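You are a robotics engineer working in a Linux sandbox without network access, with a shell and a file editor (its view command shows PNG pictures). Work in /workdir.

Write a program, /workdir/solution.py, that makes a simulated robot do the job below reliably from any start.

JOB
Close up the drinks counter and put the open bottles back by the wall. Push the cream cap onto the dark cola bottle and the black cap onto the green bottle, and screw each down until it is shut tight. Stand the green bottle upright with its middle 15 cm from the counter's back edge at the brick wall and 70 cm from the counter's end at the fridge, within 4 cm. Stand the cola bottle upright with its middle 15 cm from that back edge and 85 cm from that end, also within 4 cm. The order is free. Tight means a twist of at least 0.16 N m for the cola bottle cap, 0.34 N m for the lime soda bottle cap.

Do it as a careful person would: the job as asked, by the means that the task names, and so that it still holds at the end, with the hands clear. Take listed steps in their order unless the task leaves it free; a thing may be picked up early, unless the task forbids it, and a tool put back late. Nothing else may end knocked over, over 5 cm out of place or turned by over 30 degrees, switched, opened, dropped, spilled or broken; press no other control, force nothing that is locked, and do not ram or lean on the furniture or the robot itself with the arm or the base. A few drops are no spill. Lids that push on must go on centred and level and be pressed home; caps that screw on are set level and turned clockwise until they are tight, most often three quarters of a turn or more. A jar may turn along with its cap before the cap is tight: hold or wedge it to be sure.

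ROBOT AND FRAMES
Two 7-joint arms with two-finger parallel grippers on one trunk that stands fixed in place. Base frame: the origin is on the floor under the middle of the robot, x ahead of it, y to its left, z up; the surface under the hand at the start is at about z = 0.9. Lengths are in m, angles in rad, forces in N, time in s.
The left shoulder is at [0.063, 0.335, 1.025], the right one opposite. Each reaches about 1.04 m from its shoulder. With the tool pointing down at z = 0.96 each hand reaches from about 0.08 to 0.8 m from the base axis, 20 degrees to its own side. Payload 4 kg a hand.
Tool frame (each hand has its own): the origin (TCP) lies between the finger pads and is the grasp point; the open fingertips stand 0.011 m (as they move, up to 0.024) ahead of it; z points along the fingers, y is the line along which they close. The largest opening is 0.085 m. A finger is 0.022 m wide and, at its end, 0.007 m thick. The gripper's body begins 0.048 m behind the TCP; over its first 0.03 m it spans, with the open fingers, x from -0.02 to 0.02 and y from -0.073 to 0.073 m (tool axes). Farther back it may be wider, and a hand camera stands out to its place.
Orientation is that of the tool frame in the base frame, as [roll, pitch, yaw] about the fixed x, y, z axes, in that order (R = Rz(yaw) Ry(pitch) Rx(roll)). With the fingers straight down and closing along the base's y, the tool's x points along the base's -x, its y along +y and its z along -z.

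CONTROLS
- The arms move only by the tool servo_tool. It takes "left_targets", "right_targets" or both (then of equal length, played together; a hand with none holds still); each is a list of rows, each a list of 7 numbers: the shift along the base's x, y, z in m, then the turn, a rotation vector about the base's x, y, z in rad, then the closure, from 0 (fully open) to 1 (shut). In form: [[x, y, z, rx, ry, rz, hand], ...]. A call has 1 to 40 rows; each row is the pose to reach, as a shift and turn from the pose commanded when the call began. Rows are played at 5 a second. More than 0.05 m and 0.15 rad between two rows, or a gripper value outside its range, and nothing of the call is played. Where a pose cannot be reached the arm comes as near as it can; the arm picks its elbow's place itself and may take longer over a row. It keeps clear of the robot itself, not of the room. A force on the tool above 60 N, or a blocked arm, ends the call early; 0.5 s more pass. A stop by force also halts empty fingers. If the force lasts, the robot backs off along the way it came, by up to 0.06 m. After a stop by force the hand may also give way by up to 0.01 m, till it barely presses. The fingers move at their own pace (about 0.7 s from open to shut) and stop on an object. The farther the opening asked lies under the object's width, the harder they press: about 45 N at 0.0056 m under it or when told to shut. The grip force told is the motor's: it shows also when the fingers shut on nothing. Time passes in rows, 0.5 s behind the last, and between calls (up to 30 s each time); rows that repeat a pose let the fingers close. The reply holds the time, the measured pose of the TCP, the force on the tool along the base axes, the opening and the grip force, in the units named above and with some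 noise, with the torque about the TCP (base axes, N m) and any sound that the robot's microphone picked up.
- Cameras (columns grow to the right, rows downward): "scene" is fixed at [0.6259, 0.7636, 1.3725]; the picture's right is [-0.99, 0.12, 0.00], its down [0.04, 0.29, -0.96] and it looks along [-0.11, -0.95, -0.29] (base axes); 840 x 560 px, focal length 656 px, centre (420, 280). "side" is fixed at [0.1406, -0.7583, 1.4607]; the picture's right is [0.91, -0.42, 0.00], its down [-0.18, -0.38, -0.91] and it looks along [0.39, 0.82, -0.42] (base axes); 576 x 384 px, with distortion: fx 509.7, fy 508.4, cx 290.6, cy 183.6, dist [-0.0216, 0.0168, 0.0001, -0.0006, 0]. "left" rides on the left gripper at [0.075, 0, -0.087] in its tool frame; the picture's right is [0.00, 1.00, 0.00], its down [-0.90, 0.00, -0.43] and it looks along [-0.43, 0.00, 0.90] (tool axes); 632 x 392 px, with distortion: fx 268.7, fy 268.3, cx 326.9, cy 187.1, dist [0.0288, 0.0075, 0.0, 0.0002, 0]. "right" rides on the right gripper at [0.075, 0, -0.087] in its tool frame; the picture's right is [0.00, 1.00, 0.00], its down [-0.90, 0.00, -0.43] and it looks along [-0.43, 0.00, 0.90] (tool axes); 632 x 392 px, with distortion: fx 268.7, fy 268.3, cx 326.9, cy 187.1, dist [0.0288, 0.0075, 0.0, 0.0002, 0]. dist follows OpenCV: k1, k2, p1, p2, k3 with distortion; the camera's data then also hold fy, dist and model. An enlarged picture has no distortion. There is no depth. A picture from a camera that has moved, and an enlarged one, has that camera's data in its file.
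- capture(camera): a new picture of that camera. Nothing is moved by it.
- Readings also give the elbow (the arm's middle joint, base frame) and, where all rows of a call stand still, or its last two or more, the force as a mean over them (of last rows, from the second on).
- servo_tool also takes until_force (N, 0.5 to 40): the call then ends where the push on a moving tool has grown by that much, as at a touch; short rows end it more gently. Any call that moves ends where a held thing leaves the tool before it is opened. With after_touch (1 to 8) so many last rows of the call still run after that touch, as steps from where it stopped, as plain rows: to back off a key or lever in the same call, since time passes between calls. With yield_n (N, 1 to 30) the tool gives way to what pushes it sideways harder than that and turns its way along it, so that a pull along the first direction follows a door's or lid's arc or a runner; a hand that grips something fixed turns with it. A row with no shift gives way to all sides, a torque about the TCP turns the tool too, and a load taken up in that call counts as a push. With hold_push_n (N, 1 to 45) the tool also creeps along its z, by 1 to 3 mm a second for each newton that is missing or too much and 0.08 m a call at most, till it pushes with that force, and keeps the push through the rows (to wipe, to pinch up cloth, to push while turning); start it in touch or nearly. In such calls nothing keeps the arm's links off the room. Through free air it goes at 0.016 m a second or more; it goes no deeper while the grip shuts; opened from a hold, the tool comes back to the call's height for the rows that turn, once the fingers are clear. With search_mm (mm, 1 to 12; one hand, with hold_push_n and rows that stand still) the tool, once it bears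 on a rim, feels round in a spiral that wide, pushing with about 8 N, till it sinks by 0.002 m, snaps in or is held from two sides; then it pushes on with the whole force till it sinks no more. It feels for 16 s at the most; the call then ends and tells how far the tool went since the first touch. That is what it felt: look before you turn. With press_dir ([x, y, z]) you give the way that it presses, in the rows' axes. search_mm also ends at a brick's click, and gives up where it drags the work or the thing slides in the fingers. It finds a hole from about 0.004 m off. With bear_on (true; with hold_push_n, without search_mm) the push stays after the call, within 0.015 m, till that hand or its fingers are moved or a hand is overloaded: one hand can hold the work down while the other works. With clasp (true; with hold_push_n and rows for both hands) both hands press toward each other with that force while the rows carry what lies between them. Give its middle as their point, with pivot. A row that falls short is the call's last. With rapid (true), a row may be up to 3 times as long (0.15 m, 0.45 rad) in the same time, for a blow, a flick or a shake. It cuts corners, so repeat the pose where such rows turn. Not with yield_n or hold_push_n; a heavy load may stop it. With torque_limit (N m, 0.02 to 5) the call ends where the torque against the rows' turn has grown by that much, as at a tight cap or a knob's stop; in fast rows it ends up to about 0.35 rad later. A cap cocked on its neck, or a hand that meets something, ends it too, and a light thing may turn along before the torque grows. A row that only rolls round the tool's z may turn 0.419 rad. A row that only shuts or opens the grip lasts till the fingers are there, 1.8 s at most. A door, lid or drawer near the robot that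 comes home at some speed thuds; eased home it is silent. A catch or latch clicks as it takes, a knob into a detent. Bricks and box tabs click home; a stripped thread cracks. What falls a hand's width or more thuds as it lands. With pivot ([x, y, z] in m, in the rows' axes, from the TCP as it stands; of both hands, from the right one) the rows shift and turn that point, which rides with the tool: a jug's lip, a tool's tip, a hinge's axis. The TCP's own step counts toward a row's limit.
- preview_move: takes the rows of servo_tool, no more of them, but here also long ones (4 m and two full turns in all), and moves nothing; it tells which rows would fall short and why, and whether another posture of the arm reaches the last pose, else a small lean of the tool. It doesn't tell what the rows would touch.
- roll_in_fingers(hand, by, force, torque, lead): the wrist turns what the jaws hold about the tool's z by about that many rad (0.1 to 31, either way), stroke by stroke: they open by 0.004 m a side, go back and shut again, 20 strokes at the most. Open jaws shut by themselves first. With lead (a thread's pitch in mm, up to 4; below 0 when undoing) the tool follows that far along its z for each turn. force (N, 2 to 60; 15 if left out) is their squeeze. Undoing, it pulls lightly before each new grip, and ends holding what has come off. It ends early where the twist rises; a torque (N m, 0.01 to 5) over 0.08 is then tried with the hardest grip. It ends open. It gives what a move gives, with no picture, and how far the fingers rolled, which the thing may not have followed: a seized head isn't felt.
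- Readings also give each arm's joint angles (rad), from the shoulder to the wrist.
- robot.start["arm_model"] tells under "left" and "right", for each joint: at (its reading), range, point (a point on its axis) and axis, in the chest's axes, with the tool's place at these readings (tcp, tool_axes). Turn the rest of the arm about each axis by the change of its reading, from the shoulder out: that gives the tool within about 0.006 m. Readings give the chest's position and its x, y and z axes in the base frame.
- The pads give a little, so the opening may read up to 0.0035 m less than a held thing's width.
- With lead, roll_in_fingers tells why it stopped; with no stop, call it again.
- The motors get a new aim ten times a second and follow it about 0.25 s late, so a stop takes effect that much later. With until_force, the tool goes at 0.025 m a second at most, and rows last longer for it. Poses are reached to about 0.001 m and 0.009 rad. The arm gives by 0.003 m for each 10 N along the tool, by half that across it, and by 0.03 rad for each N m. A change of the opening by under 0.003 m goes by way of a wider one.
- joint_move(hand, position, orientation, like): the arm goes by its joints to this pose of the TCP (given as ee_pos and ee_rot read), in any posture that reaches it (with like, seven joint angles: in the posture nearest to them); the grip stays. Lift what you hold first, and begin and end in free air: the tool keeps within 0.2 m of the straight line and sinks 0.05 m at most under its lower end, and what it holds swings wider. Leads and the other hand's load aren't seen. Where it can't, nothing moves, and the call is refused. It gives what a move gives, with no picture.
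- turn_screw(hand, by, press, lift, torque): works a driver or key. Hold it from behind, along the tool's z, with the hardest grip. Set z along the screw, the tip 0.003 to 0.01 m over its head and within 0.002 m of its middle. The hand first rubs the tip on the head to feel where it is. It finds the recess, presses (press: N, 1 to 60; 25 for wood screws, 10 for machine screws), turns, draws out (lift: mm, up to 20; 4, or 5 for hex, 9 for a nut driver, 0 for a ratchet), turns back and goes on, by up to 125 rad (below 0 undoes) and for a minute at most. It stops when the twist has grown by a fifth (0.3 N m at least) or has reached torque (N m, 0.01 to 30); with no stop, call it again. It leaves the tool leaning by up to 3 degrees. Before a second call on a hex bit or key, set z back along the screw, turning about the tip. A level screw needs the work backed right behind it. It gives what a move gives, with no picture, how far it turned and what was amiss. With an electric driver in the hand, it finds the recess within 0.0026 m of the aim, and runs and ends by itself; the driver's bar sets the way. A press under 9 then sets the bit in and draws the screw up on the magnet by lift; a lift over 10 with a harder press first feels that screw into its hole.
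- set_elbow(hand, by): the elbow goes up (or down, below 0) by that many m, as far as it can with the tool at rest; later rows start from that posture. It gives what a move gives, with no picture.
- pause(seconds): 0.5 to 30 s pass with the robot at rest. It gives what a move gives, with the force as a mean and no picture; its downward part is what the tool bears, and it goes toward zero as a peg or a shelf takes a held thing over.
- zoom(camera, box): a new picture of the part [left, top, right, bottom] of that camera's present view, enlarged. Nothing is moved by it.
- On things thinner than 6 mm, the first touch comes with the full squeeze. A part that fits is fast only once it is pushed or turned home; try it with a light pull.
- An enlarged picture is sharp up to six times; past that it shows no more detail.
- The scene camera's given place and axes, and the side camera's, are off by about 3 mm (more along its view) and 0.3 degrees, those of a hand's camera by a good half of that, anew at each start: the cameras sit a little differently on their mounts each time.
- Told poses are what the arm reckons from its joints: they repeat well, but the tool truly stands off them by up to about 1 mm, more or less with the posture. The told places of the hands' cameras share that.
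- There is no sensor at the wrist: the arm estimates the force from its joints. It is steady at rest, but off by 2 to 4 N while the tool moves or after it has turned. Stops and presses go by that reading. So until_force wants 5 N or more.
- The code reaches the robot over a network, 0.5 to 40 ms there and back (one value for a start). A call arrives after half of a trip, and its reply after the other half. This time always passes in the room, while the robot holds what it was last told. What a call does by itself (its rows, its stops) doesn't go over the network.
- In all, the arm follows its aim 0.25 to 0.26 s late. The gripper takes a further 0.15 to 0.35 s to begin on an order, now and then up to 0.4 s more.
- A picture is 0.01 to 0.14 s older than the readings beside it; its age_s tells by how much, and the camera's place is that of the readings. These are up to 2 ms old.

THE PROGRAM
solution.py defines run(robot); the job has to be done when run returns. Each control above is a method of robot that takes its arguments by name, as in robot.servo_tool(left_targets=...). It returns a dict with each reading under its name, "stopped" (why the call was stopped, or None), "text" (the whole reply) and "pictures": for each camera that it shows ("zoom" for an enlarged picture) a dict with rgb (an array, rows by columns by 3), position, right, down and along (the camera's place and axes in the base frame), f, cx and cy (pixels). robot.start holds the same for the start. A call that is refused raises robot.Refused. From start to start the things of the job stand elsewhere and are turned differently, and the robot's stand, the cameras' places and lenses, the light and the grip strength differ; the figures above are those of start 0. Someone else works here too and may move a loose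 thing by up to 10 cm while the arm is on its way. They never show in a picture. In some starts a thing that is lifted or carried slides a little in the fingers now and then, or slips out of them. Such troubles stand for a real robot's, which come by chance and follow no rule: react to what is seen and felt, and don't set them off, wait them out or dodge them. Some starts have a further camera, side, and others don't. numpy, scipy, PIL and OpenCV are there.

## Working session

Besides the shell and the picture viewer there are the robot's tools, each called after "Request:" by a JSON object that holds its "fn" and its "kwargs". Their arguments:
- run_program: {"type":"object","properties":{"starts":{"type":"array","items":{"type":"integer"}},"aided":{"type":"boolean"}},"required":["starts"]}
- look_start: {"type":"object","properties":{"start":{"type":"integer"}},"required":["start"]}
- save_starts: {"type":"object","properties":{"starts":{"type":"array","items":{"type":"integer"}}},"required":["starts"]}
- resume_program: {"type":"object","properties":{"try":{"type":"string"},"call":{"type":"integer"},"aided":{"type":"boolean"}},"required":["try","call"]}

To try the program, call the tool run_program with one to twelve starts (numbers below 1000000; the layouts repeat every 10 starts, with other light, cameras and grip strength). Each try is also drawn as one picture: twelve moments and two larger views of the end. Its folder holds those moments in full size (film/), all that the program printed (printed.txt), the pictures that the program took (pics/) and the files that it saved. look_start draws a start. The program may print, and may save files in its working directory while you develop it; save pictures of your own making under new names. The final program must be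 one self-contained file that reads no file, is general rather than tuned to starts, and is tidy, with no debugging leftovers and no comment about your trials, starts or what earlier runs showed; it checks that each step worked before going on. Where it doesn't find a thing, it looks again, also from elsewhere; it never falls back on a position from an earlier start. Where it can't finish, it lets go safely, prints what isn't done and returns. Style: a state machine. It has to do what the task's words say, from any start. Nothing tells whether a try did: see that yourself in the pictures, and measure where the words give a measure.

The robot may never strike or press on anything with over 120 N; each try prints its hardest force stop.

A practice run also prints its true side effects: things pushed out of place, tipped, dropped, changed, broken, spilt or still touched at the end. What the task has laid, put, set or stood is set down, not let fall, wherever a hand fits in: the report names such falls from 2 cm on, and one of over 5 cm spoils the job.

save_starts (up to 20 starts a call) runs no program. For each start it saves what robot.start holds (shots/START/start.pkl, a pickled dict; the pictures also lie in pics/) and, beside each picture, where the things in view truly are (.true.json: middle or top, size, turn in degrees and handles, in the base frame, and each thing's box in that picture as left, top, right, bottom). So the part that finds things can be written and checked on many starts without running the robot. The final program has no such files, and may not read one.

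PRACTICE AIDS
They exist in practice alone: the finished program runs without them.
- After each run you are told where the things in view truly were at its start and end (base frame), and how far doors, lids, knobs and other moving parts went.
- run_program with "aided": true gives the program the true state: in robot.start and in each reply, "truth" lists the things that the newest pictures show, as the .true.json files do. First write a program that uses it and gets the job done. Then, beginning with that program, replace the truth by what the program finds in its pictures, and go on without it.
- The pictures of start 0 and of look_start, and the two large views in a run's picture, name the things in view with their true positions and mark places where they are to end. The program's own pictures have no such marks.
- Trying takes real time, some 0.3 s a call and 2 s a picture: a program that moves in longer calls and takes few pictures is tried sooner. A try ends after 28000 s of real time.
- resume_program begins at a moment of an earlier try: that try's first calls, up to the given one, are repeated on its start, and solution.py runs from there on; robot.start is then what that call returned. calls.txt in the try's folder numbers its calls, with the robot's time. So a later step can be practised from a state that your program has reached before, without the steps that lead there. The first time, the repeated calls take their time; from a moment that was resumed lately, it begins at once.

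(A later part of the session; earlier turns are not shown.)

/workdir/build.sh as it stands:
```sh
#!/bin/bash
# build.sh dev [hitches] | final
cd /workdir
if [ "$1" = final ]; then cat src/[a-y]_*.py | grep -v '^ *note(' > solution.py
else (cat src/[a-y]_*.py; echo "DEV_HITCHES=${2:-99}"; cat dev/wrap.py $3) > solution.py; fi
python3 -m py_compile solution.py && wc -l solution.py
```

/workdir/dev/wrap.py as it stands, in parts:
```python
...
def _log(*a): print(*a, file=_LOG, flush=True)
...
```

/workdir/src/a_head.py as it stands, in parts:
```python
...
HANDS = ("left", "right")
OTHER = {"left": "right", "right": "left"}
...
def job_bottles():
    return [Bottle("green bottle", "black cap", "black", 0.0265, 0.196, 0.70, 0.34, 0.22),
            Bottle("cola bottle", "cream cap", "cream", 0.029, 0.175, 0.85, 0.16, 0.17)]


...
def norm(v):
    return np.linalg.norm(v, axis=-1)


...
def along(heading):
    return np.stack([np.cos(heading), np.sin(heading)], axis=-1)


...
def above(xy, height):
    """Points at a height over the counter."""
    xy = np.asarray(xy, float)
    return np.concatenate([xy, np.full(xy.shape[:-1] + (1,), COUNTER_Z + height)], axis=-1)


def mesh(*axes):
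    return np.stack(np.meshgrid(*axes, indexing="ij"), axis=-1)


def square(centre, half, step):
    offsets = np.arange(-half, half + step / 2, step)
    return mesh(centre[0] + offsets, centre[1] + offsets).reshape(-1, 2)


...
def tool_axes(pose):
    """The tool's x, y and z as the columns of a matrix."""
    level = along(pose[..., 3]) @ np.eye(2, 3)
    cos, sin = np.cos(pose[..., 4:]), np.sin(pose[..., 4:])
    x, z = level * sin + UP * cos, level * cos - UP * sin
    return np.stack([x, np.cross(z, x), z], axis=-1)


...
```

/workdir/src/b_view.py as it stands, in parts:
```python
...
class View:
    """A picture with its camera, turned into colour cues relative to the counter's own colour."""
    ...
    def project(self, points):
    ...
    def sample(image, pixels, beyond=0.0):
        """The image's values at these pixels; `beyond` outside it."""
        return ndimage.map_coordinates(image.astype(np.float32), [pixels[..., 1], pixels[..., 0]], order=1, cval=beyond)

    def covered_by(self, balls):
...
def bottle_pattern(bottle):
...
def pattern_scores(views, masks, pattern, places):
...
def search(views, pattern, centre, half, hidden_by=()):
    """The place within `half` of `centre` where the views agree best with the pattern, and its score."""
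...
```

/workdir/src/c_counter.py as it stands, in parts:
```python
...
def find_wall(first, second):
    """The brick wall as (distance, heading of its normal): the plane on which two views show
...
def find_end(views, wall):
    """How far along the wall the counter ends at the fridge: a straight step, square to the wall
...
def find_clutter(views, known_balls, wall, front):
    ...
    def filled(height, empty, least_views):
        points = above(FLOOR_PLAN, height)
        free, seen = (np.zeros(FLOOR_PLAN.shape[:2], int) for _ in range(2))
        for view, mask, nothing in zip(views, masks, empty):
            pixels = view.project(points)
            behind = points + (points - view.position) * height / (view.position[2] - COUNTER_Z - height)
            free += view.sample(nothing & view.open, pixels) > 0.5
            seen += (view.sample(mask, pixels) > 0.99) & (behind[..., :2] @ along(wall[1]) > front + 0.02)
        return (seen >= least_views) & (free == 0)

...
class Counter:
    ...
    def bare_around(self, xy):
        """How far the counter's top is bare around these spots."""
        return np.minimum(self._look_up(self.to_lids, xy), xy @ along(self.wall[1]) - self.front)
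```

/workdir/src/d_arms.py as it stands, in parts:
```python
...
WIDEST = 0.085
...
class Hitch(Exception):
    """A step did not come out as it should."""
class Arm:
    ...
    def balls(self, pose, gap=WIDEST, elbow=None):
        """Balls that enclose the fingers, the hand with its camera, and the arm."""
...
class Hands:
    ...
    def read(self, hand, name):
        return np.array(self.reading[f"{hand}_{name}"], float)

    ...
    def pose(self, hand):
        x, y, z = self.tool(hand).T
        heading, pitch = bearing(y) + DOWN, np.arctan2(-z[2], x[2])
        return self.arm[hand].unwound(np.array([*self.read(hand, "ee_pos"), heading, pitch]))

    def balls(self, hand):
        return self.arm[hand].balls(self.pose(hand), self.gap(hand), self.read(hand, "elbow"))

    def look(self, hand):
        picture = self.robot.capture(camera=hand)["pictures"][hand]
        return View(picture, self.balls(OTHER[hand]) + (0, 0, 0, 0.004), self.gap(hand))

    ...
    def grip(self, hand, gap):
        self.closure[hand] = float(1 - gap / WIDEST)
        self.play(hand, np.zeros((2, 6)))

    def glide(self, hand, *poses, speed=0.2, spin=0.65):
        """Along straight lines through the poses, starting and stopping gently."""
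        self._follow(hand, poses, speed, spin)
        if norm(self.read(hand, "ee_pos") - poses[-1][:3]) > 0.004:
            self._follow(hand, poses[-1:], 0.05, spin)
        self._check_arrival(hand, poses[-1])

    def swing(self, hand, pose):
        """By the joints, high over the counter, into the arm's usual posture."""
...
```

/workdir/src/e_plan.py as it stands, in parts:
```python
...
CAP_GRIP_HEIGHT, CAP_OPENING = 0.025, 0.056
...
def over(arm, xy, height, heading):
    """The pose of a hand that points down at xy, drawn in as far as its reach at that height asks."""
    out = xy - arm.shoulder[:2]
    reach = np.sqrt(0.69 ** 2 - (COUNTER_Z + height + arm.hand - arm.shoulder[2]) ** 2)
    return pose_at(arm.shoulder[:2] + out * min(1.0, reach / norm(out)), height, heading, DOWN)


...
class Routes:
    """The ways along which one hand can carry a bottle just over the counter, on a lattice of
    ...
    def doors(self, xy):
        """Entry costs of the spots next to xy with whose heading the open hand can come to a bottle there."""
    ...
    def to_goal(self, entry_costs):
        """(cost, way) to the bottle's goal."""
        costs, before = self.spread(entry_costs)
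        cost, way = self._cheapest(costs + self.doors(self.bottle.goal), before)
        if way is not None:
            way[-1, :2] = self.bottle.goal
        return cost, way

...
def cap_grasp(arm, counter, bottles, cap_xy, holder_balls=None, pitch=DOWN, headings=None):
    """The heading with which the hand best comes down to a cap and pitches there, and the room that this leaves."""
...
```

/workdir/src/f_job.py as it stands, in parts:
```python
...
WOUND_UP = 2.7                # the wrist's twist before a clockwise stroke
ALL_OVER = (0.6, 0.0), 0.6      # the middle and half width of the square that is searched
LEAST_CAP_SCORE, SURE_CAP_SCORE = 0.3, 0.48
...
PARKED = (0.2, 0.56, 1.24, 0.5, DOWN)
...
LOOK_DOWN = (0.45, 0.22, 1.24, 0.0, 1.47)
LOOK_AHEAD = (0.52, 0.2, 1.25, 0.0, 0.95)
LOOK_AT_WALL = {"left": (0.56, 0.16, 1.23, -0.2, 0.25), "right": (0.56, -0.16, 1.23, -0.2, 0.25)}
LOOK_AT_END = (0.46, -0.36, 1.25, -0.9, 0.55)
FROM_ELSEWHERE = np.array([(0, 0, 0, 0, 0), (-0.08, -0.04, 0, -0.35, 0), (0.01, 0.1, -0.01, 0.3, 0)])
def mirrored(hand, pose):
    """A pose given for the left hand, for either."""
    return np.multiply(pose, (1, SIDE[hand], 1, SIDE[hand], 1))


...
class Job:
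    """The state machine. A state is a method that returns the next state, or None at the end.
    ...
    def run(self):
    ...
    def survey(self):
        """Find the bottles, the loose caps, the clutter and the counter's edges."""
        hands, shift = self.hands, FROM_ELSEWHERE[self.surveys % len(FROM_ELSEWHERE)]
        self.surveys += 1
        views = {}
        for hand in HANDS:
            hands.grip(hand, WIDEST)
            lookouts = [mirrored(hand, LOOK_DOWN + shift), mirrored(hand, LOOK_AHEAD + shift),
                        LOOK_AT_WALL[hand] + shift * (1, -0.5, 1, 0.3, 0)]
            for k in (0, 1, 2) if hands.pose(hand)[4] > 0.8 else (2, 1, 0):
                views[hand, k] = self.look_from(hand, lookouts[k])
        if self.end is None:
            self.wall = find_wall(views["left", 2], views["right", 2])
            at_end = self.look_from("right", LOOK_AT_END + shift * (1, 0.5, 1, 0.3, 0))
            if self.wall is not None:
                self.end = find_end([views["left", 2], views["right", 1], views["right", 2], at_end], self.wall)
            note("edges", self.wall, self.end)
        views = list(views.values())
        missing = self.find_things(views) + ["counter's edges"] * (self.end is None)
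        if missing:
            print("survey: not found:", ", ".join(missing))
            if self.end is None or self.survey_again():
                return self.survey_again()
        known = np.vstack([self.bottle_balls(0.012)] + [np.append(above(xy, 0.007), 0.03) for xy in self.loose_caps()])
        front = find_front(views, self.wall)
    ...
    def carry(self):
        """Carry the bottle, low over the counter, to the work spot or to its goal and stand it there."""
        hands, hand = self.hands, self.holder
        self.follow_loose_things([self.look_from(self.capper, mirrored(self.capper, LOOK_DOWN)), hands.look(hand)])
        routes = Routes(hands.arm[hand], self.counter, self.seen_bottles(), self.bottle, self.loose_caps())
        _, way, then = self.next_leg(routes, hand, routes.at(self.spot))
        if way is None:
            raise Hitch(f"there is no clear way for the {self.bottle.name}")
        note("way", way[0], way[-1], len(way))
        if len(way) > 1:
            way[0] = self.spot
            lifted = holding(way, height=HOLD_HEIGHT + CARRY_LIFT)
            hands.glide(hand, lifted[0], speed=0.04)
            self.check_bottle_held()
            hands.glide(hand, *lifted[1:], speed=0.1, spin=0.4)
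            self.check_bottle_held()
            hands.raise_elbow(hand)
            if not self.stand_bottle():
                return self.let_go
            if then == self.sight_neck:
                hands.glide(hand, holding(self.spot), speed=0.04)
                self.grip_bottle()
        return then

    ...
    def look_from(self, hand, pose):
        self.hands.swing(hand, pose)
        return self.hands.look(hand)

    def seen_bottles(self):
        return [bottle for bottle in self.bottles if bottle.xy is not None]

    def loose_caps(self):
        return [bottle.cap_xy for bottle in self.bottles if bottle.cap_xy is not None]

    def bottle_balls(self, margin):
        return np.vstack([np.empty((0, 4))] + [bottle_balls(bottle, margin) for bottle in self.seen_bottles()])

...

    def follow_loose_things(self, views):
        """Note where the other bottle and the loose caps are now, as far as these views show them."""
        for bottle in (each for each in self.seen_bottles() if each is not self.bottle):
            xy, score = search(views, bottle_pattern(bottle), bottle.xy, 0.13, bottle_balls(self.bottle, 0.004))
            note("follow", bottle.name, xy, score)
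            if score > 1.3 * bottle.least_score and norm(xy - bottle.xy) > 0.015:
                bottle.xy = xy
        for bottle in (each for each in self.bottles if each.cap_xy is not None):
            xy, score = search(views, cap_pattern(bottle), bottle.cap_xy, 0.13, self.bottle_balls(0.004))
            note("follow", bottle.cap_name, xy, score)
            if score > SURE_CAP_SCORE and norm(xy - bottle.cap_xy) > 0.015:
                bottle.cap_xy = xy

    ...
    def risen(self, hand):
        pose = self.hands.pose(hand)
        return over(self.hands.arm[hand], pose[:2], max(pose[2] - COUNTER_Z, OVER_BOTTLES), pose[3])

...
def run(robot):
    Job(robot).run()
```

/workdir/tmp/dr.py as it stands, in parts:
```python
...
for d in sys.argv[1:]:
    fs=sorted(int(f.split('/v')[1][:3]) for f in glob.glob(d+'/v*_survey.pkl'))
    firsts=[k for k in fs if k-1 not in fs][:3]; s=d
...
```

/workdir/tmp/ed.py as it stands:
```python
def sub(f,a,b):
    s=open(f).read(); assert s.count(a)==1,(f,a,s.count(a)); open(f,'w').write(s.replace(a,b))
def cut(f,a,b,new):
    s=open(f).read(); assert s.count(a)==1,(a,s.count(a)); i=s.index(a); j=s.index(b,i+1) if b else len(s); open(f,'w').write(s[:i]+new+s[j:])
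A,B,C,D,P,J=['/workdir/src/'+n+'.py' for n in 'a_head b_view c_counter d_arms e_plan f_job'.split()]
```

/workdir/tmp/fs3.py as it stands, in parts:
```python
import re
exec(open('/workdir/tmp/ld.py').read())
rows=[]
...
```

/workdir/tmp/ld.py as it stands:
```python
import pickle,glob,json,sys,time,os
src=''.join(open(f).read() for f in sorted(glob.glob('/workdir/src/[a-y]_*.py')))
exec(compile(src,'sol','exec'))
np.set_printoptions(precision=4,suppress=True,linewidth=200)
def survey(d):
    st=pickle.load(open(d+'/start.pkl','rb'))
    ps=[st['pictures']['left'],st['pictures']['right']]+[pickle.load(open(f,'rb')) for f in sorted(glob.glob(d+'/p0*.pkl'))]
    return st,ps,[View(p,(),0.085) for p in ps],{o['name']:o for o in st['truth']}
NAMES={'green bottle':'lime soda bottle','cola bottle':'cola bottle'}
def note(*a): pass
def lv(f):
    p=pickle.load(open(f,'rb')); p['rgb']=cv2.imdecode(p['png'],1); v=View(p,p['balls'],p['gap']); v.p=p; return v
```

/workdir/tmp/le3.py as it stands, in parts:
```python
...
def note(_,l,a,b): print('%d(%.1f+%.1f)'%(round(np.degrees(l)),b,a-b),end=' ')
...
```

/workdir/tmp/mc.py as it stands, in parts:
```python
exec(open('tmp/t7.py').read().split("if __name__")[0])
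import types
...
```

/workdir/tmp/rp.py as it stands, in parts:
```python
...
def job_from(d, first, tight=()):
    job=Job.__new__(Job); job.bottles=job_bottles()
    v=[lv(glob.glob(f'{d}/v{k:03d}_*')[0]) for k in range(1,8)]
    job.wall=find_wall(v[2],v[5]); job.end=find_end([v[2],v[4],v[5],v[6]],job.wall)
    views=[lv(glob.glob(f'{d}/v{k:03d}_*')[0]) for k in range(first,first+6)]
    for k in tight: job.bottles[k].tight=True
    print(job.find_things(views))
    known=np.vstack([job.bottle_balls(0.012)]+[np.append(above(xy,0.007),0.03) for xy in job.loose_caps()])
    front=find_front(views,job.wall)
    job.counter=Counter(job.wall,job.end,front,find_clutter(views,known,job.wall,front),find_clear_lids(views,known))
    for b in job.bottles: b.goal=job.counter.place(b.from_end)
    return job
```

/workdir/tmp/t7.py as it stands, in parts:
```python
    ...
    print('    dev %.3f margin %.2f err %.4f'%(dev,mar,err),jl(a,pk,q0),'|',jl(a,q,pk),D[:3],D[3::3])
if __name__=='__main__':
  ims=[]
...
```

```bash
cd /workdir; cat > tmp/cs.py <<'E'
exec(open('tmp/ld.py').read())
for d in sys.argv[1:]:
    fs=sorted(int(f.split('/v')[1][:3]) for f in glob.glob(d+'/v*_survey.pkl'))
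    views=[lv(glob.glob(f'{d}/v{k:03d}_*')[0]) for k in range(1,7)]
    g,c=job_bottles(); g.xy,_=search(views,bottle_pattern(g),*ALL_OVER); hid=bottle_balls(g)
    pat=bottle_pattern(c); c.xy,s=search(views,pat,*ALL_OVER,hid)
    masks=[v.open&~v.covered_by(hid) for v in views]
    parts=[pattern_scores(views,masks,replace(pat,tests=[t]),c.xy[None])[0] for t in pat.tests]
    pl=square(*ALL_OVER,0.006); pl=pl[norm(pl-c.xy)>0.05]
    f=pattern_scores(views,masks,replace(pat,tests=pat.tests[:1]),pl); pl=pl[f>0.2]; sc=pattern_scores(views,masks,pat,pl)
    on=np.where((pl[:,0]>0.2)&(pl[:,0]<1.0),sc,0)
    print(d[5:],round(s,2),np.round(parts,2),'false',sc.max().round(2),pl[sc.argmax()].round(2),on.max().round(2),pl[on.argmax()].round(2),flush=True)
E
export OMP_NUM_THREADS=1 OPENBLAS_NUM_THREADS=1; python3 tmp/cs.py runs/042_* > tmp/o1 & python3 tmp/cs.py runs/031_* > tmp/o2; wait; cat tmp/o1 tmp/o2
```

```text
042_start40 0.33 [0.93 0.8  0.91 0.59 0.86 0.99 1.  ] false 0.14 [0.26 0.01] 0.14 [0.26 0.01]
042_start41 0.38 [0.95 0.98 0.96 0.46 0.95 0.98 0.99] false 0.17 [0.26 0.  ] 0.17 [0.26 0.  ]
042_start42 0.47 [0.95 0.99 0.99 0.62 0.94 0.88 0.99] false 0.19 [0.26 0.01] 0.19 [0.26 0.01]
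042_start43 0.42 [0.92 0.82 0.92 0.7  0.88 0.99 1.  ] false 0.12 [0.22 0.35] 0.12 [0.22 0.35]
042_start44 0.37 [0.88 0.94 0.99 0.55 0.83 0.98 0.99] false 0.15 [0.26 0.01] 0.15 [0.26 0.01]
042_start45 0.44 [0.94 0.96 0.99 0.54 0.93 0.99 0.99] false 0.18 [0.26 0.  ] 0.18 [0.26 0.  ]
042_start46 0.24 [0.83 0.74 0.9  0.52 0.88 0.99 1.  ] false 0.16 [0.17 0.08] 0.15 [0.26 0.  ]
042_start47 0.55 [0.93 0.98 0.99 0.68 0.93 0.98 0.99] false 0.16 [ 0.1  -0.29] 0.15 [0.26 0.01]
042_start48 0.5 [0.88 0.93 1.   0.75 0.84 0.99 1.  ] false 0.21 [0.26 0.  ] 0.21 [0.26 0.  ]
042_start49 0.47 [0.94 0.89 0.94 0.66 0.92 0.99 0.99] false 0.19 [0.26 0.  ] 0.19 [0.26 0.  ]
042_start53 0.44 [0.96 0.82 0.92 0.7  0.89 0.99 1.  ] false 0.14 [ 0.49 -0.54] 0.14 [ 0.49 -0.54]
042_start56 0.29 [0.89 0.73 0.91 0.57 0.87 0.99 1.  ] false 0.18 [0.26 0.  ] 0.18 [0.26 0.  ]
031_start20 0.35 [0.93 0.8  0.92 0.58 0.89 0.99 1.  ] false 0.17 [ 0.11 -0.29] 0.16 [0.26 0.  ]
031_start21 0.46 [0.96 0.98 0.99 0.52 0.96 0.98 0.99] false 0.21 [0.26 0.  ] 0.21 [0.26 0.  ]
031_start22 0.48 [0.94 0.98 0.99 0.65 0.96 0.86 0.99] false 0.16 [0.16 0.08] 0.16 [0.26 0.01]
031_start23 0.41 [0.88 0.83 0.92 0.69 0.91 0.99 1.  ] false 0.12 [ 0.76 -0.6 ] 0.12 [ 0.76 -0.6 ]
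031_start24 0.43 [0.93 0.94 0.99 0.53 0.95 0.98 0.99] false 0.16 [0.26 0.  ] 0.16 [0.26 0.  ]
031_start25 0.41 [0.89 0.97 0.99 0.53 0.94 0.99 0.99] false 0.14 [ 0.26 -0.01] 0.14 [ 0.26 -0.01]
031_start26 0.31 [0.89 0.78 0.91 0.55 0.9  0.99 1.  ] false 0.18 [0.26 0.  ] 0.18 [0.26 0.  ]
031_start27 0.5 [0.92 0.97 0.99 0.68 0.86 0.98 0.99] false 0.18 [ 0.26 -0.44] 0.18 [ 0.26 -0.44]
031_start28 0.59 [0.94 0.93 1.   0.77 0.92 0.99 1.  ] false 0.15 [0.26 0.01] 0.15 [0.26 0.01]
031_start29 0.48 [0.9  0.92 0.97 0.64 0.94 0.99 0.99] false 0.14 [0.26 0.01] 0.14 [0.26 0.01]
```

```bash
cd /workdir; cat > tmp/cs2.py <<'E'
exec(open('tmp/ld.py').read())
out=[]
for d in sys.argv[2:]:
    fs=sorted(int(f.split('/v')[1][:3]) for f in glob.glob(d+'/v*_survey.pkl'))
    firsts=[k for k in fs if k-1 not in fs]; firsts=firsts[:2]+firsts[2:][-1:]
    if '031_start26' in d: firsts=firsts[:1]
    for k0 in firsts:
        views=[lv(glob.glob(f'{d}/v{k:03d}_*')[0]) for k in range(k0,k0+6)]
        hid=np.empty((0,4))
        for b in job_bottles():
            pat=bottle_pattern(b); b.xy,s=search(views,pat,*ALL_OVER,hid)
            if b.xy[0]>0.8: b.cap_on=True; pat=bottle_pattern(b); b.xy,s=search(views,pat,b.xy,0.02,hid)
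            masks=[v.open&~v.covered_by(hid) for v in views]
            pl=square(*ALL_OVER,0.006); pl=pl[norm(pl-b.xy)>0.05]
            f=pattern_scores(views,masks,replace(pat,tests=pat.tests[:1]),pl); pl=pl[f>min(0.2,0.9*f.max())]; sc=pattern_scores(views,masks,pat,pl)
            pl=np.vstack([b.xy,pl[np.argsort(-sc)[:400]]])
            raw=np.array([pattern_scores(views,masks,replace(pat,tests=[(t[0],t[1],1e-9*(t[2]>0),t[3])]),pl) for t in pat.tests]).T
            out.append((d,k0,b.name,b.cap_on,pl,raw)); hid=bottle_balls(b)
pickle.dump(out,open(sys.argv[1],'wb'))
E
export OMP_NUM_THREADS=1 OPENBLAS_NUM_THREADS=1; python3 tmp/cs2.py tmp/r1.pkl runs/042_* > tmp/o1 & python3 tmp/cs2.py tmp/r2.pkl runs/031_* $(ls -d runs/02*_start1? | sort -t_ -k2 -u | head -6) > tmp/o2; wait; cat > tmp/cs3.py <<'E'
import pickle,numpy as np
np.set_printoptions(precision=2,suppress=True,linewidth=200)
R=pickle.load(open('tmp/r1.pkl','rb'))+pickle.load(open('tmp/r2.pkl','rb'))
def ev(name,fl,show=False):
    T,F=[],[]
    for d,k,n,on,pl,raw in R:
        if n!=name: continue
        f=np.array(fl)[:raw.shape[1]]; s=(f+(1-f)*raw).prod(1); T.append((s[0],d,pl[0],raw[0])); i=1+s[1:].argmax(); F.append((s[i],d,pl[i],raw[i]))
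    T.sort(key=lambda t:t[0]); F.sort(key=lambda t:-t[0])
    print(name,fl,len(T),'true',np.array([t[0] for t in T[:6]]),'med %.2f'%T[len(T)//2][0],'false',np.array([t[0] for t in F[:6]]))
    if show:
        for t in T[:5]+F[:8]: print('   %.2f'%t[0],*t[1:])
ev('green bottle',[0,.3,.5,.2,.5,.5,.4])
ev('cola bottle',[0,.3,.6,.4,.5,0,.6,.4],True)
ev('cola bottle',[0,.2,.1,.4,.3,0,.3,.4],True)
E
python3 tmp/cs3.py
```

```text
green bottle [0, 0.3, 0.5, 0.2, 0.5, 0.5, 0.4] 64 true [0.65 0.66 0.66 0.71 0.72 0.73] med 0.87 false [0.19 0.18 0.18 0.17 0.17 0.17]
cola bottle [0, 0.3, 0.6, 0.4, 0.5, 0, 0.6, 0.4] 64 true [0.25 0.26 0.29 0.29 0.31 0.32] med 0.47 false [0.21 0.21 0.19 0.19 0.18 0.18]
   0.25 runs/042_start46 [0.64 0.15] [0.83 0.63 0.75 0.21 0.75 0.99 0.99]
   0.26 runs/042_start46 [0.64 0.15] [0.84 0.65 0.79 0.21 0.74 0.99 0.99]
   0.29 runs/042_start56 [0.64 0.15] [0.89 0.62 0.78 0.28 0.74 0.99 0.99]
   0.29 runs/042_start56 [0.64 0.15] [0.9  0.62 0.76 0.28 0.74 0.99 0.99]
   0.31 runs/031_start26 [0.64 0.15] [0.89 0.69 0.78 0.25 0.8  0.99 0.99]
   0.21 runs/031_start21 [0.26 0.  ] [0.62 0.6  0.6  0.6  0.6  0.95 0.91]
   0.21 runs/042_start48 [0.26 0.  ] [0.61 0.6  0.6  0.6  0.6  0.96 0.92]
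   0.19 runs/042_start49 [0.26 0.  ] [0.62 0.6  0.6  0.58 0.6  0.88 0.92]
   0.19 runs/042_start42 [0.26 0.01] [0.61 0.6  0.6  0.6  0.6  0.88 0.91]
   0.18 runs/031_start26 [0.26 0.  ] [0.59 0.6  0.6  0.6  0.6  0.86 0.93]
   0.18 runs/031_start27 [ 0.26 -0.44] [0.55 0.6  0.6  0.59 0.6  0.93 0.93]
   0.18 runs/042_start48 [0.26 0.01] [0.61 0.6  0.6  0.43 0.6  0.96 0.89]
   0.18 runs/042_start45 [0.26 0.  ] [0.57 0.6  0.6  0.6  0.6  0.87 0.93]
cola bottle [0, 0.2, 0.1, 0.4, 0.3, 0, 0.3, 0.4] 64 true [0.19 0.21 0.21 0.22 0.22 0.25] med 0.45 false [0.14 0.13 0.13 0.13 0.13 0.13]
   0.19 runs/042_start46 [0.64 0.15] [0.83 0.63 0.75 0.21 0.75 0.99 0.99]
   0.21 runs/031_start20 [0.26 0.01] [0.77 0.6  0.6  0.87 0.6  0.96 0.95]
   0.21 runs/042_start46 [0.64 0.15] [0.84 0.65 0.79 0.21 0.74 0.99 0.99]
   0.22 runs/042_start56 [0.64 0.15] [0.9  0.62 0.76 0.28 0.74 0.99 0.99]
   0.22 runs/042_start56 [0.64 0.15] [0.89 0.62 0.78 0.28 0.74 0.99 0.99]
   0.14 runs/042_start56 [0.17 0.08] [0.74 0.95 0.89 0.25 0.6  0.55 0.96]
   0.13 runs/031_start27 [ 0.17 -0.08] [0.77 0.95 0.96 0.1  0.6  0.59 0.94]
   0.13 runs/042_start46 [0.17 0.08] [0.76 0.95 0.94 0.1  0.6  0.61 0.95]
   0.13 runs/031_start27 [ 0.17 -0.08] [0.77 0.95 0.96 0.1  0.6  0.58 0.96]
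   0.13 runs/031_start28 [0.17 0.08] [0.75 0.95 0.96 0.1  0.6  0.63 0.89]
   0.13 runs/042_start48 [0.26 0.  ] [0.61 0.6  0.6  0.6  0.6  0.96 0.92]
   0.13 runs/031_start26 [0.86 0.6 ] [0.74 0.9  0.94 0.07 0.6  0.65 0.98]
   0.13 runs/031_start21 [0.26 0.  ] [0.62 0.6  0.6  0.6  0.6  0.95 0.91]
```

```bash
cd /workdir; cat > tmp/cov.py <<'E'
exec(open('tmp/t7.py').read().split("if __name__")[0])
V0=lv(glob.glob('runs/042_start46/v001_*')[0])
def fake(hand,pose,other):
    R=tool_axes(np.array(pose)); p=dict(V0.p); p['position']=np.array(pose[:3])+R@[.075,0,-.087]
    p['right'],p['down'],p['along']=R@[0,1,0],R@[-.9,0,-.43]/.9974,R@[-.43,0,.9]/.9974
    return View(p,A[OTHER[hand]].balls(np.array(other))+(0,0,0,.004),0.085)
g=mesh(1.1-np.arange(400)/400,0.7-np.arange(560)/400)
def cov(views):
    ims=[]
    for h in (0.0,0.12):
        n=sum(v.sample(v.open,v.project(above(g,h)))>0.99 for v in views)
        im=np.uint8([(0,0,255),(0,200,255),(150,255,150),(255,255,255)])[np.minimum(n,3)].copy()
        for x in (0.2,0.3,0.5,0.7,0.9): cv2.line(im,(0,int((1.1-x)*400)),(560,int((1.1-x)*400)),(90,90,90)); cv2.putText(im,str(x),(0,int((1.1-x)*400)),0,.4,(0,0,0))
        for y in (-.4,-.2,0,.2,.4): cv2.line(im,(int((.7-y)*400),0),(int((.7-y)*400),400),(90,90,90))
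        ims.append(im)
    return np.vstack(ims)
if __name__=='__main__':
    views=[lv(glob.glob(f'runs/042_start46/v{k:03d}_*')[0]) for k in range(1,7)]
    pics=np.vstack([cv2.resize(views[k].p['rgb'][...,::-1],(560,400)) for k in (0,3)])
    ex=fake('right',(0.36,-0.02,1.24,0.0,1.47),LOOK_AT_WALL['left'])
    cv2.imwrite('tmp/cov_a.png',np.hstack([cov(views),cov(views+[ex]),pics]))
E
python3 tmp/cov.py
```

```text
(no output)
```

View /workdir/tmp/cov_a.png

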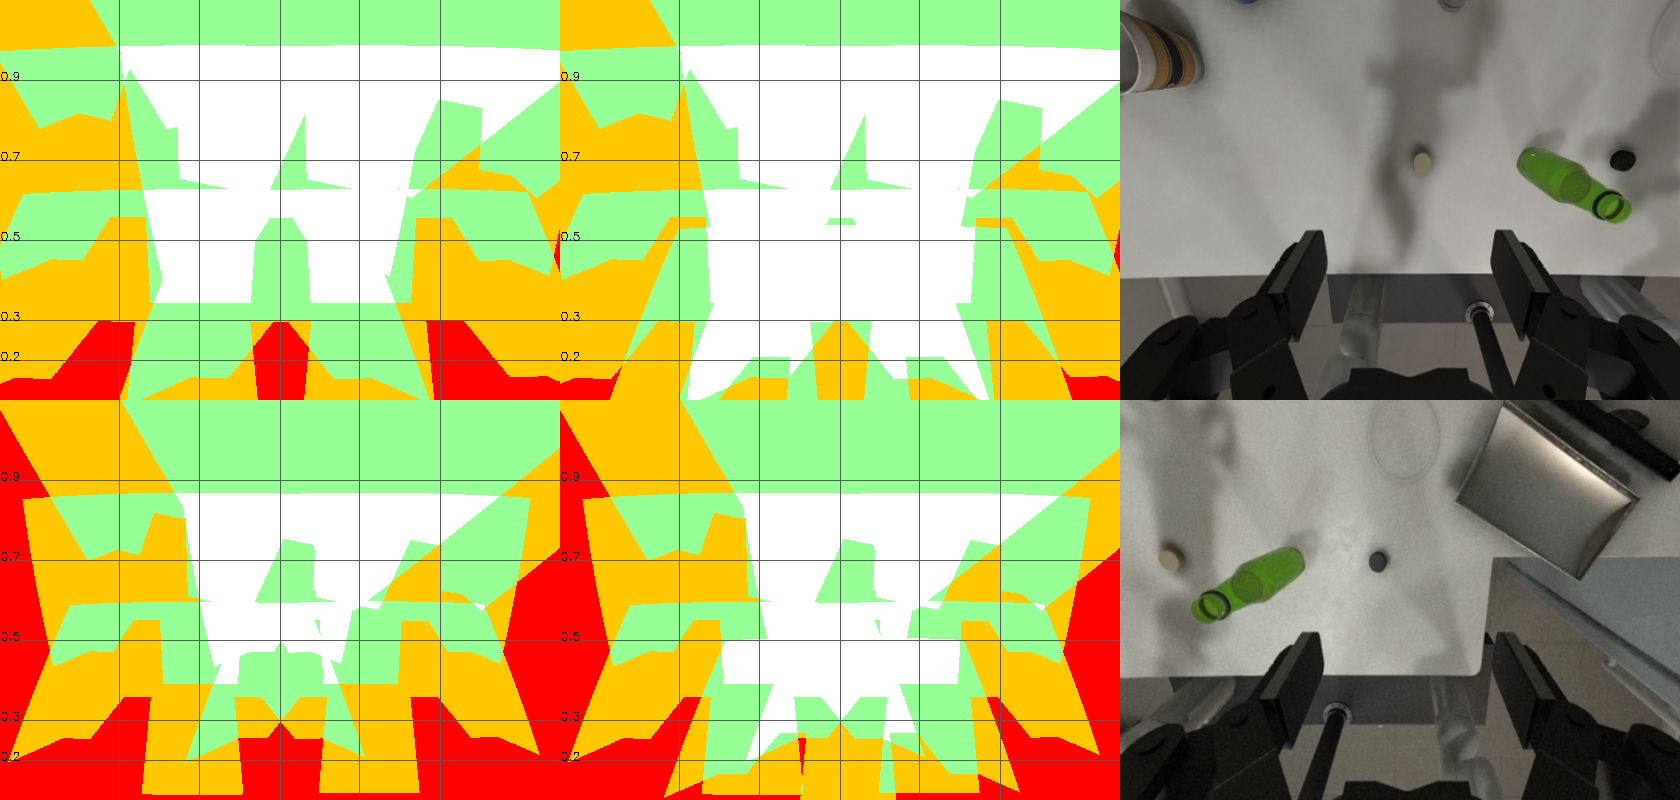

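```bash
cd /workdir; grep "# follow" runs/0{2[5-9],3,4}*/log.txt | sed 's/runs.//; s/.log.txt: *# follow//' | python3 -c "
import sys,re,numpy as np,collections
D=collections.defaultdict(list)
for l in sys.stdin:
    m=re.match(r'(\S+) (\w+) \w+ \[(.*?)\] (\S+) ERRmm \[(.*?)\]',l)
    if m: D[m[2]].append((float(m[4]),np.linalg.norm(np.array(m[5].split(),float)),m[1],np.array(m[3].split(),float).round(2)))
for k,v in D.items():
    good=sorted(x[0] for x in v if x[1]<15); bad=sorted((x for x in v if x[1]>=15),key=lambda x:-x[0])
    print(k,len(good),np.percentile(good,[0,5,25,50]).round(2),'bad',len(bad),[(round(x[0],2),int(x[1]),x[2],x[3].tolist()) for x in bad[:7]])
"
```

```text
cola 42 [0.22 0.25 0.44 0.48] bad 51 [(0.51, 22, '040_start20', [0.91, 0.03]), (0.51, 21, '039_start20', [0.91, 0.03]), (0.45, 21, '042_start41', [0.54, 0.2]), (0.43, 18, '039_start21', [0.54, 0.2]), (0.36, 18, '031_start21', [0.54, 0.2]), (0.3, 15, '031_start23', [0.96, 0.03]), (0.25, 39, '039_start23', [0.99, 0.03])]
black 75 [0.3  0.4  0.53 0.7 ] bad 24 [(0.27, 65, '039_start20', [0.19, -0.25]), (0.25, 124, '039_start23', [0.53, 0.01]), (0.25, 126, '039_start23', [0.53, 0.01]), (0.24, 150, '040_start24', [0.5, -0.04]), (0.24, 132, '039_start24', [0.49, -0.06]), (0.24, 129, '039_start24', [0.49, -0.06]), (0.24, 150, '039_start24', [0.5, -0.04])]
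cream 79 [0.17 0.39 0.58 0.64] bad 40 [(0.45, 128, '040_start25', [0.18, 0.15]), (0.44, 128, '040_start25', [0.18, 0.15]), (0.44, 131, '040_start25', [0.19, 0.15]), (0.42, 131, '040_start25', [0.18, 0.15]), (0.17, 89, '040_start22', [0.41, 0.14]), (0.16, 80, '042_start42', [0.41, 0.12]), (0.16, 83, '031_start22', [0.4, 0.13])]
green 41 [0.2  0.22 0.35 0.45] bad 54 [(0.47, 15, '031_start27', [0.92, -0.14]), (0.47, 16, '040_start27', [0.92, -0.13]), (0.38, 15, '042_start47', [0.91, -0.12]), (0.3, 25, '031_start23', [0.65, 0.06]), (0.3, 26, '039_start23', [0.65, 0.06]), (0.3, 27, '042_start43', [0.65, 0.06]), (0.28, 115, '040_start29', [1.01, -0.09])]
```

```bash
cd /workdir; cat > tmp/fo.py <<'E'
exec(open('tmp/ld.py').read())
import re
rng=np.random.default_rng(0); out=[]
for d in sys.argv[2:]:
    pos={}; v=None; held=None
    for l in open(d+'/log.txt'):
        m=re.match(r'\s+view (\d+)',l)
        if m: v=int(m[1])
        m=re.match(r'\s+# (survey|approach|neck) (\w+) bottle \[(.*?)\]',l)
        if m: pos[m[2]]=np.array(m[3].split(),float)
        m=re.match(r'\s+# follow (\w+) bottle',l)
        if m:
            bs={b.name.split()[0]:b for b in job_bottles()}
            for k in bs: bs[k].xy=pos[k]
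            b=bs.pop(m[1]); o=list(bs.values())[0]; b.cap_on=b.xy[0]>.8
            views=[lv(glob.glob(f'{d}/v{k:03d}_*')[0]) for k in (v-1,v)]; pat=bottle_pattern(b); hid=bottle_balls(o,0.004)
            row=[]
            for off in (0,0.04,0.07,0.1):
                old=b.xy+off*along(rng.uniform(0,6.28))
                row.append([search(views,pat,old,h,hid)[1] for h in (0.0,0.13)])
            out.append((d,m[1],b.cap_on,np.array(row)))
pickle.dump(out,open(sys.argv[1],'wb'))
E
export OMP_NUM_THREADS=1 OPENBLAS_NUM_THREADS=1; python3 tmp/fo.py tmp/r1.pkl runs/042_* & python3 tmp/fo.py tmp/r2.pkl $(ls -d runs/031_* | grep -v 26); wait; python3 - <<'E'
import pickle,numpy as np
np.set_printoptions(precision=2,suppress=True,linewidth=200)
R=pickle.load(open('tmp/r1.pkl','rb'))+pickle.load(open('tmp/r2.pkl','rb'))
for n in ('green','cola'):
  for on in (False,True):
    X=np.array([r[3] for r in R if r[1]==n and r[2]==on])
    if not len(X): continue
    print(n,'at goal' if on else 'loose',len(X)); print('  unmoved old',X[:,0,0]); print('  unmoved best',X[:,0,1])
    for k in range(4): print('  flagged',k,(X[:,k,1]>X[:,k,0]+0.2).mean().round(2),end='')
    print()
E
```

```text
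green loose 19
  unmoved old [0.26 0.4  0.   0.22 0.42 0.31 0.22 0.38 0.   0.66 0.71 0.3  0.4  0.   0.22 0.   0.   0.45 0.32]
  unmoved best [0.3  0.4  0.   0.22 0.38 0.32 0.27 0.37 0.   0.65 0.72 0.3  0.4  0.   0.22 0.   0.   0.46 0.32]
  flagged 0 0.0  flagged 1 0.58  flagged 2 0.68  flagged 3 0.74
green at goal 27
  unmoved old [0.   0.   0.   0.47 0.   0.27 0.06 0.   0.5  0.   0.   0.47 0.   0.   0.   0.5  0.   0.   0.   0.   0.   0.28 0.   0.43 0.   0.   0.  ]
  unmoved best [0.   0.   0.   0.47 0.   0.27 0.11 0.   0.5  0.   0.   0.48 0.   0.   0.   0.5  0.   0.   0.   0.   0.   0.28 0.   0.44 0.   0.   0.  ]
  flagged 0 0.0  flagged 1 0.19  flagged 2 0.22  flagged 3 0.26
cola loose 25
  unmoved old [0.48 0.49 0.39 0.   0.31 0.24 0.42 0.53 0.   0.   0.43 0.46 0.62 0.65 0.   0.   0.48 0.5  0.34 0.32 0.22 0.37 0.47 0.55 0.65]
  unmoved best [0.48 0.49 0.46 0.06 0.31 0.24 0.42 0.53 0.02 0.01 0.44 0.47 0.62 0.65 0.04 0.04 0.48 0.5  0.36 0.32 0.22 0.37 0.47 0.55 0.65]
  flagged 0 0.0  flagged 1 0.76  flagged 2 0.8  flagged 3 0.76
cola at goal 21
  unmoved old [0.48 0.   0.   0.   0.   0.   0.   0.   0.51 0.   0.   0.   0.49 0.3  0.   0.   0.   0.   0.   0.   0.  ]
  unmoved best [0.48 0.   0.   0.   0.04 0.   0.04 0.   0.51 0.   0.03 0.   0.49 0.3  0.   0.03 0.   0.   0.   0.06 0.  ]
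  flagged 0 0.0  flagged 1 0.19  flagged 2 0.19  flagged 3 0.1
```

```bash
cd /workdir; python3 - <<'E'
exec(open('/workdir/tmp/ed.py').read())
cut(J,"    def follow_loose_things(self, views):","        for bottle in (each for each in self.bottles if each.cap_xy is not None):",'''    def follow_loose_things(self):
        """Check that the other bottle still stands where it did, and see where the loose caps are now."""
        views = [self.look_from(self.capper, mirrored(self.capper, lookout)) for lookout in (LOOK_AHEAD, LOOK_DOWN)]
        views.append(self.hands.look(self.holder))
        for bottle in (each for each in self.seen_bottles() if each is not self.bottle):
            there, nearby = (search(views, bottle_pattern(bottle), bottle.xy, half, bottle_balls(self.bottle, 0.004))[1]
                             for half in (0.0, 0.13))
            note("follow", bottle.name, there, nearby)
            if nearby > there + 0.15:
                raise Hitch(f"the {bottle.name} is no longer where it was")
''')
sub(J,"self.follow_loose_things([self.look_from(self.capper, mirrored(self.capper, LOOK_DOWN)), hands.look(hand)])","self.follow_loose_things()")
cut(J,"            lookouts = [mirrored(hand, LOOK_DOWN + shift)","            note(\"edges\"",'''            lookouts = [("down", mirrored(hand, LOOK_DOWN + shift)), ("ahead", mirrored(hand, LOOK_AHEAD + shift)),
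                        ("wall", LOOK_AT_WALL[hand] + shift * (1, -0.5, 1, 0.3, 0))]
            if hand == "right":
                lookouts.insert(1, ("front", LOOK_AT_FRONT + shift * (0.5, 0, 1, 1, 0)))
            for name, pose in lookouts if hands.pose(hand)[4] > 0.8 else lookouts[::-1]:
                views[hand, name] = self.look_from(hand, pose)
        if self.end is None:
            at_wall = [views[hand, "wall"] for hand in HANDS]
            at_end = self.look_from("right", LOOK_AT_END + shift * (1, 0.5, 1, 0.3, 0))
            self.wall = find_wall(*at_wall)
            if self.wall is not None:
                self.end = find_end([*at_wall, views["right", "ahead"], at_end], self.wall)
''')
sub(J,"LOOK_AT_END = ","LOOK_AT_FRONT = (0.36, -0.04, 1.24, 0.0, 1.47)\nLOOK_AT_END = ")
sub(J,"ALL_OVER = (0.6, 0.0), 0.6      # the middle","ALL_OVER = (0.72, 0.0), 0.52  # the middle")
E
grep -h -m1 -A0 "" runs/042_start40/calls.txt; python3 - <<'E'
import pickle,glob,numpy as np
for f in sorted(glob.glob('/workdir/shots/*/start.pkl'))[:20]:
    s=pickle.load(open(f,'rb')); print(f.split('/')[-2],np.round(s['left_ee_pos'],2),np.round(s['right_ee_pos'],2),end=';  ')
E
./build.sh dev
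```

```text
1 1.0 s servo_tool
0 [0.36 0.11 1.21] [ 0.33 -0.19  1.21];  1 [0.33 0.18 1.21] [ 0.36 -0.09  1.21];  10 [0.35 0.12 1.21] [ 0.35 -0.13  1.21];  11 [0.32 0.19 1.21] [ 0.36 -0.11  1.21];  12 [0.46 0.04 1.21] [ 0.26 -0.27  1.27];  13 [0.32 0.19 1.21] [ 0.37 -0.09  1.21];  14 [0.34 0.17 1.21] [ 0.36 -0.11  1.21];  15 [0.46 0.04 1.21] [ 0.32 -0.19  1.21];  16 [0.33 0.18 1.21] [ 0.36 -0.1   1.21];  17 [0.37 0.06 1.21] [ 0.32 -0.2   1.21];  18 [0.35 0.15 1.21] [ 0.35 -0.13  1.21];  19 [0.32 0.19 1.24] [ 0.35 -0.13  1.23];  2 [0.37 0.04 1.24] [ 0.33 -0.32  1.21];  3 [0.32 0.2  1.21] [ 0.36 -0.09  1.21];  4 [0.34 0.15 1.21] [ 0.36 -0.11  1.21];  5 [0.36 0.1  1.21] [ 0.35 -0.3   1.21];  6 [0.34 0.16 1.21] [ 0.35 -0.14  1.21];  7 [0.37 0.08 1.21] [ 0.37 -0.27  1.21];  8 [0.36 0.1  1.21] [ 0.35 -0.13  1.21];  9 [0.34 0.17 1.21] [ 0.36 -0.11  1.21];  1565 solution.py
```

```bash
cd /workdir; cat > dev/shuffle.py <<'E'

_rng = np.random.default_rng()
class Shuffle(Job):
    def survey_again(self): return None
    def plan(self):
        if not hasattr(self, 'left_over'): self.left_over = list(_rng.permutation(self.bottles)) * 1; self.skips = 0
        H = self.hands
        while self.left_over:
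            b = self.left_over.pop(0); o = [x for x in self.bottles if x is not b][0]
            R = {h: Routes(H.arm[h], self.counter, self.bottles, b, self.loose_caps()) for h in HANDS}
            for _ in range(60):
                b.goal = np.array([_rng.uniform(.28, .7), _rng.uniform(-.33, .25)])
                if norm(b.goal - o.xy) < .095 or min(norm(b.goal - c) for c in self.loose_caps()) < .062 or self.counter.bare_around(b.goal[None])[0] < .045: continue
                c, w, h = min(((*R[h].to_goal(R[h].doors(b.xy)), h) for h in HANDS), key=lambda x: x[0])
                if c < 4.5:
                    self.bottle, self.holder, self.capper, self.spot, self.surveys = b, h, OTHER[h], np.append(b.xy, w[0, 2]), 0
                    _log('      # SHUFFLE', b.name, b.goal, c); return self.take_bottle
            self.skips += 1
            if self.skips == 1: self.left_over.append(b)
        for b, h in zip(self.bottles, ('right', 'left')):
            a = H.arm[h]; h0, r0 = cap_grasp(a, self.counter, self.bottles, b.cap_xy)
            to = b.cap_xy + _rng.uniform(.04, .1) * along(_rng.uniform(0, 6.28)); h1, r1 = cap_grasp(a, self.counter, self.bottles, to)
            if min(r0, r1) < 0.01 or self.counter.bare_around(to[None])[0] < .04: continue
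            _log('      # SHUFFLE', b.cap_name, to)
            H.swing(OTHER[h], mirrored(OTHER[h], PARKED)); H.swing(h, mirrored(h, LOOK_DOWN)); H.grip(h, CAP_OPENING)
            H.glide(h, over(a, b.cap_xy, .25, h0), over(a, b.cap_xy, .05, h0)); H.glide(h, over(a, b.cap_xy, .025, h0), speed=.05); H.grip(h, 0)
            try: H.glide(h, over(a, b.cap_xy, .25, h0), over(a, to, .25, h1), over(a, to, .027, h1), speed=.12)
            except Hitch as e: _log('      # SHUFFLE', e)
            H.grip(h, CAP_OPENING); H.glide(h, self.risen(h)); H.swing(h, mirrored(h, LOOK_DOWN))
        for h in HANDS: H.swing(h, mirrored(h, LOOK_DOWN)); H.grip(h, WIDEST)
def _run(robot):
    s = Shuffle(robot); s.run(); print('--- job')
    j = Job(robot); j.hands.reading = s.hands.reading; j.run()
E
./build.sh dev 8 dev/shuffle.py
```

```text
1598 solution.py
```

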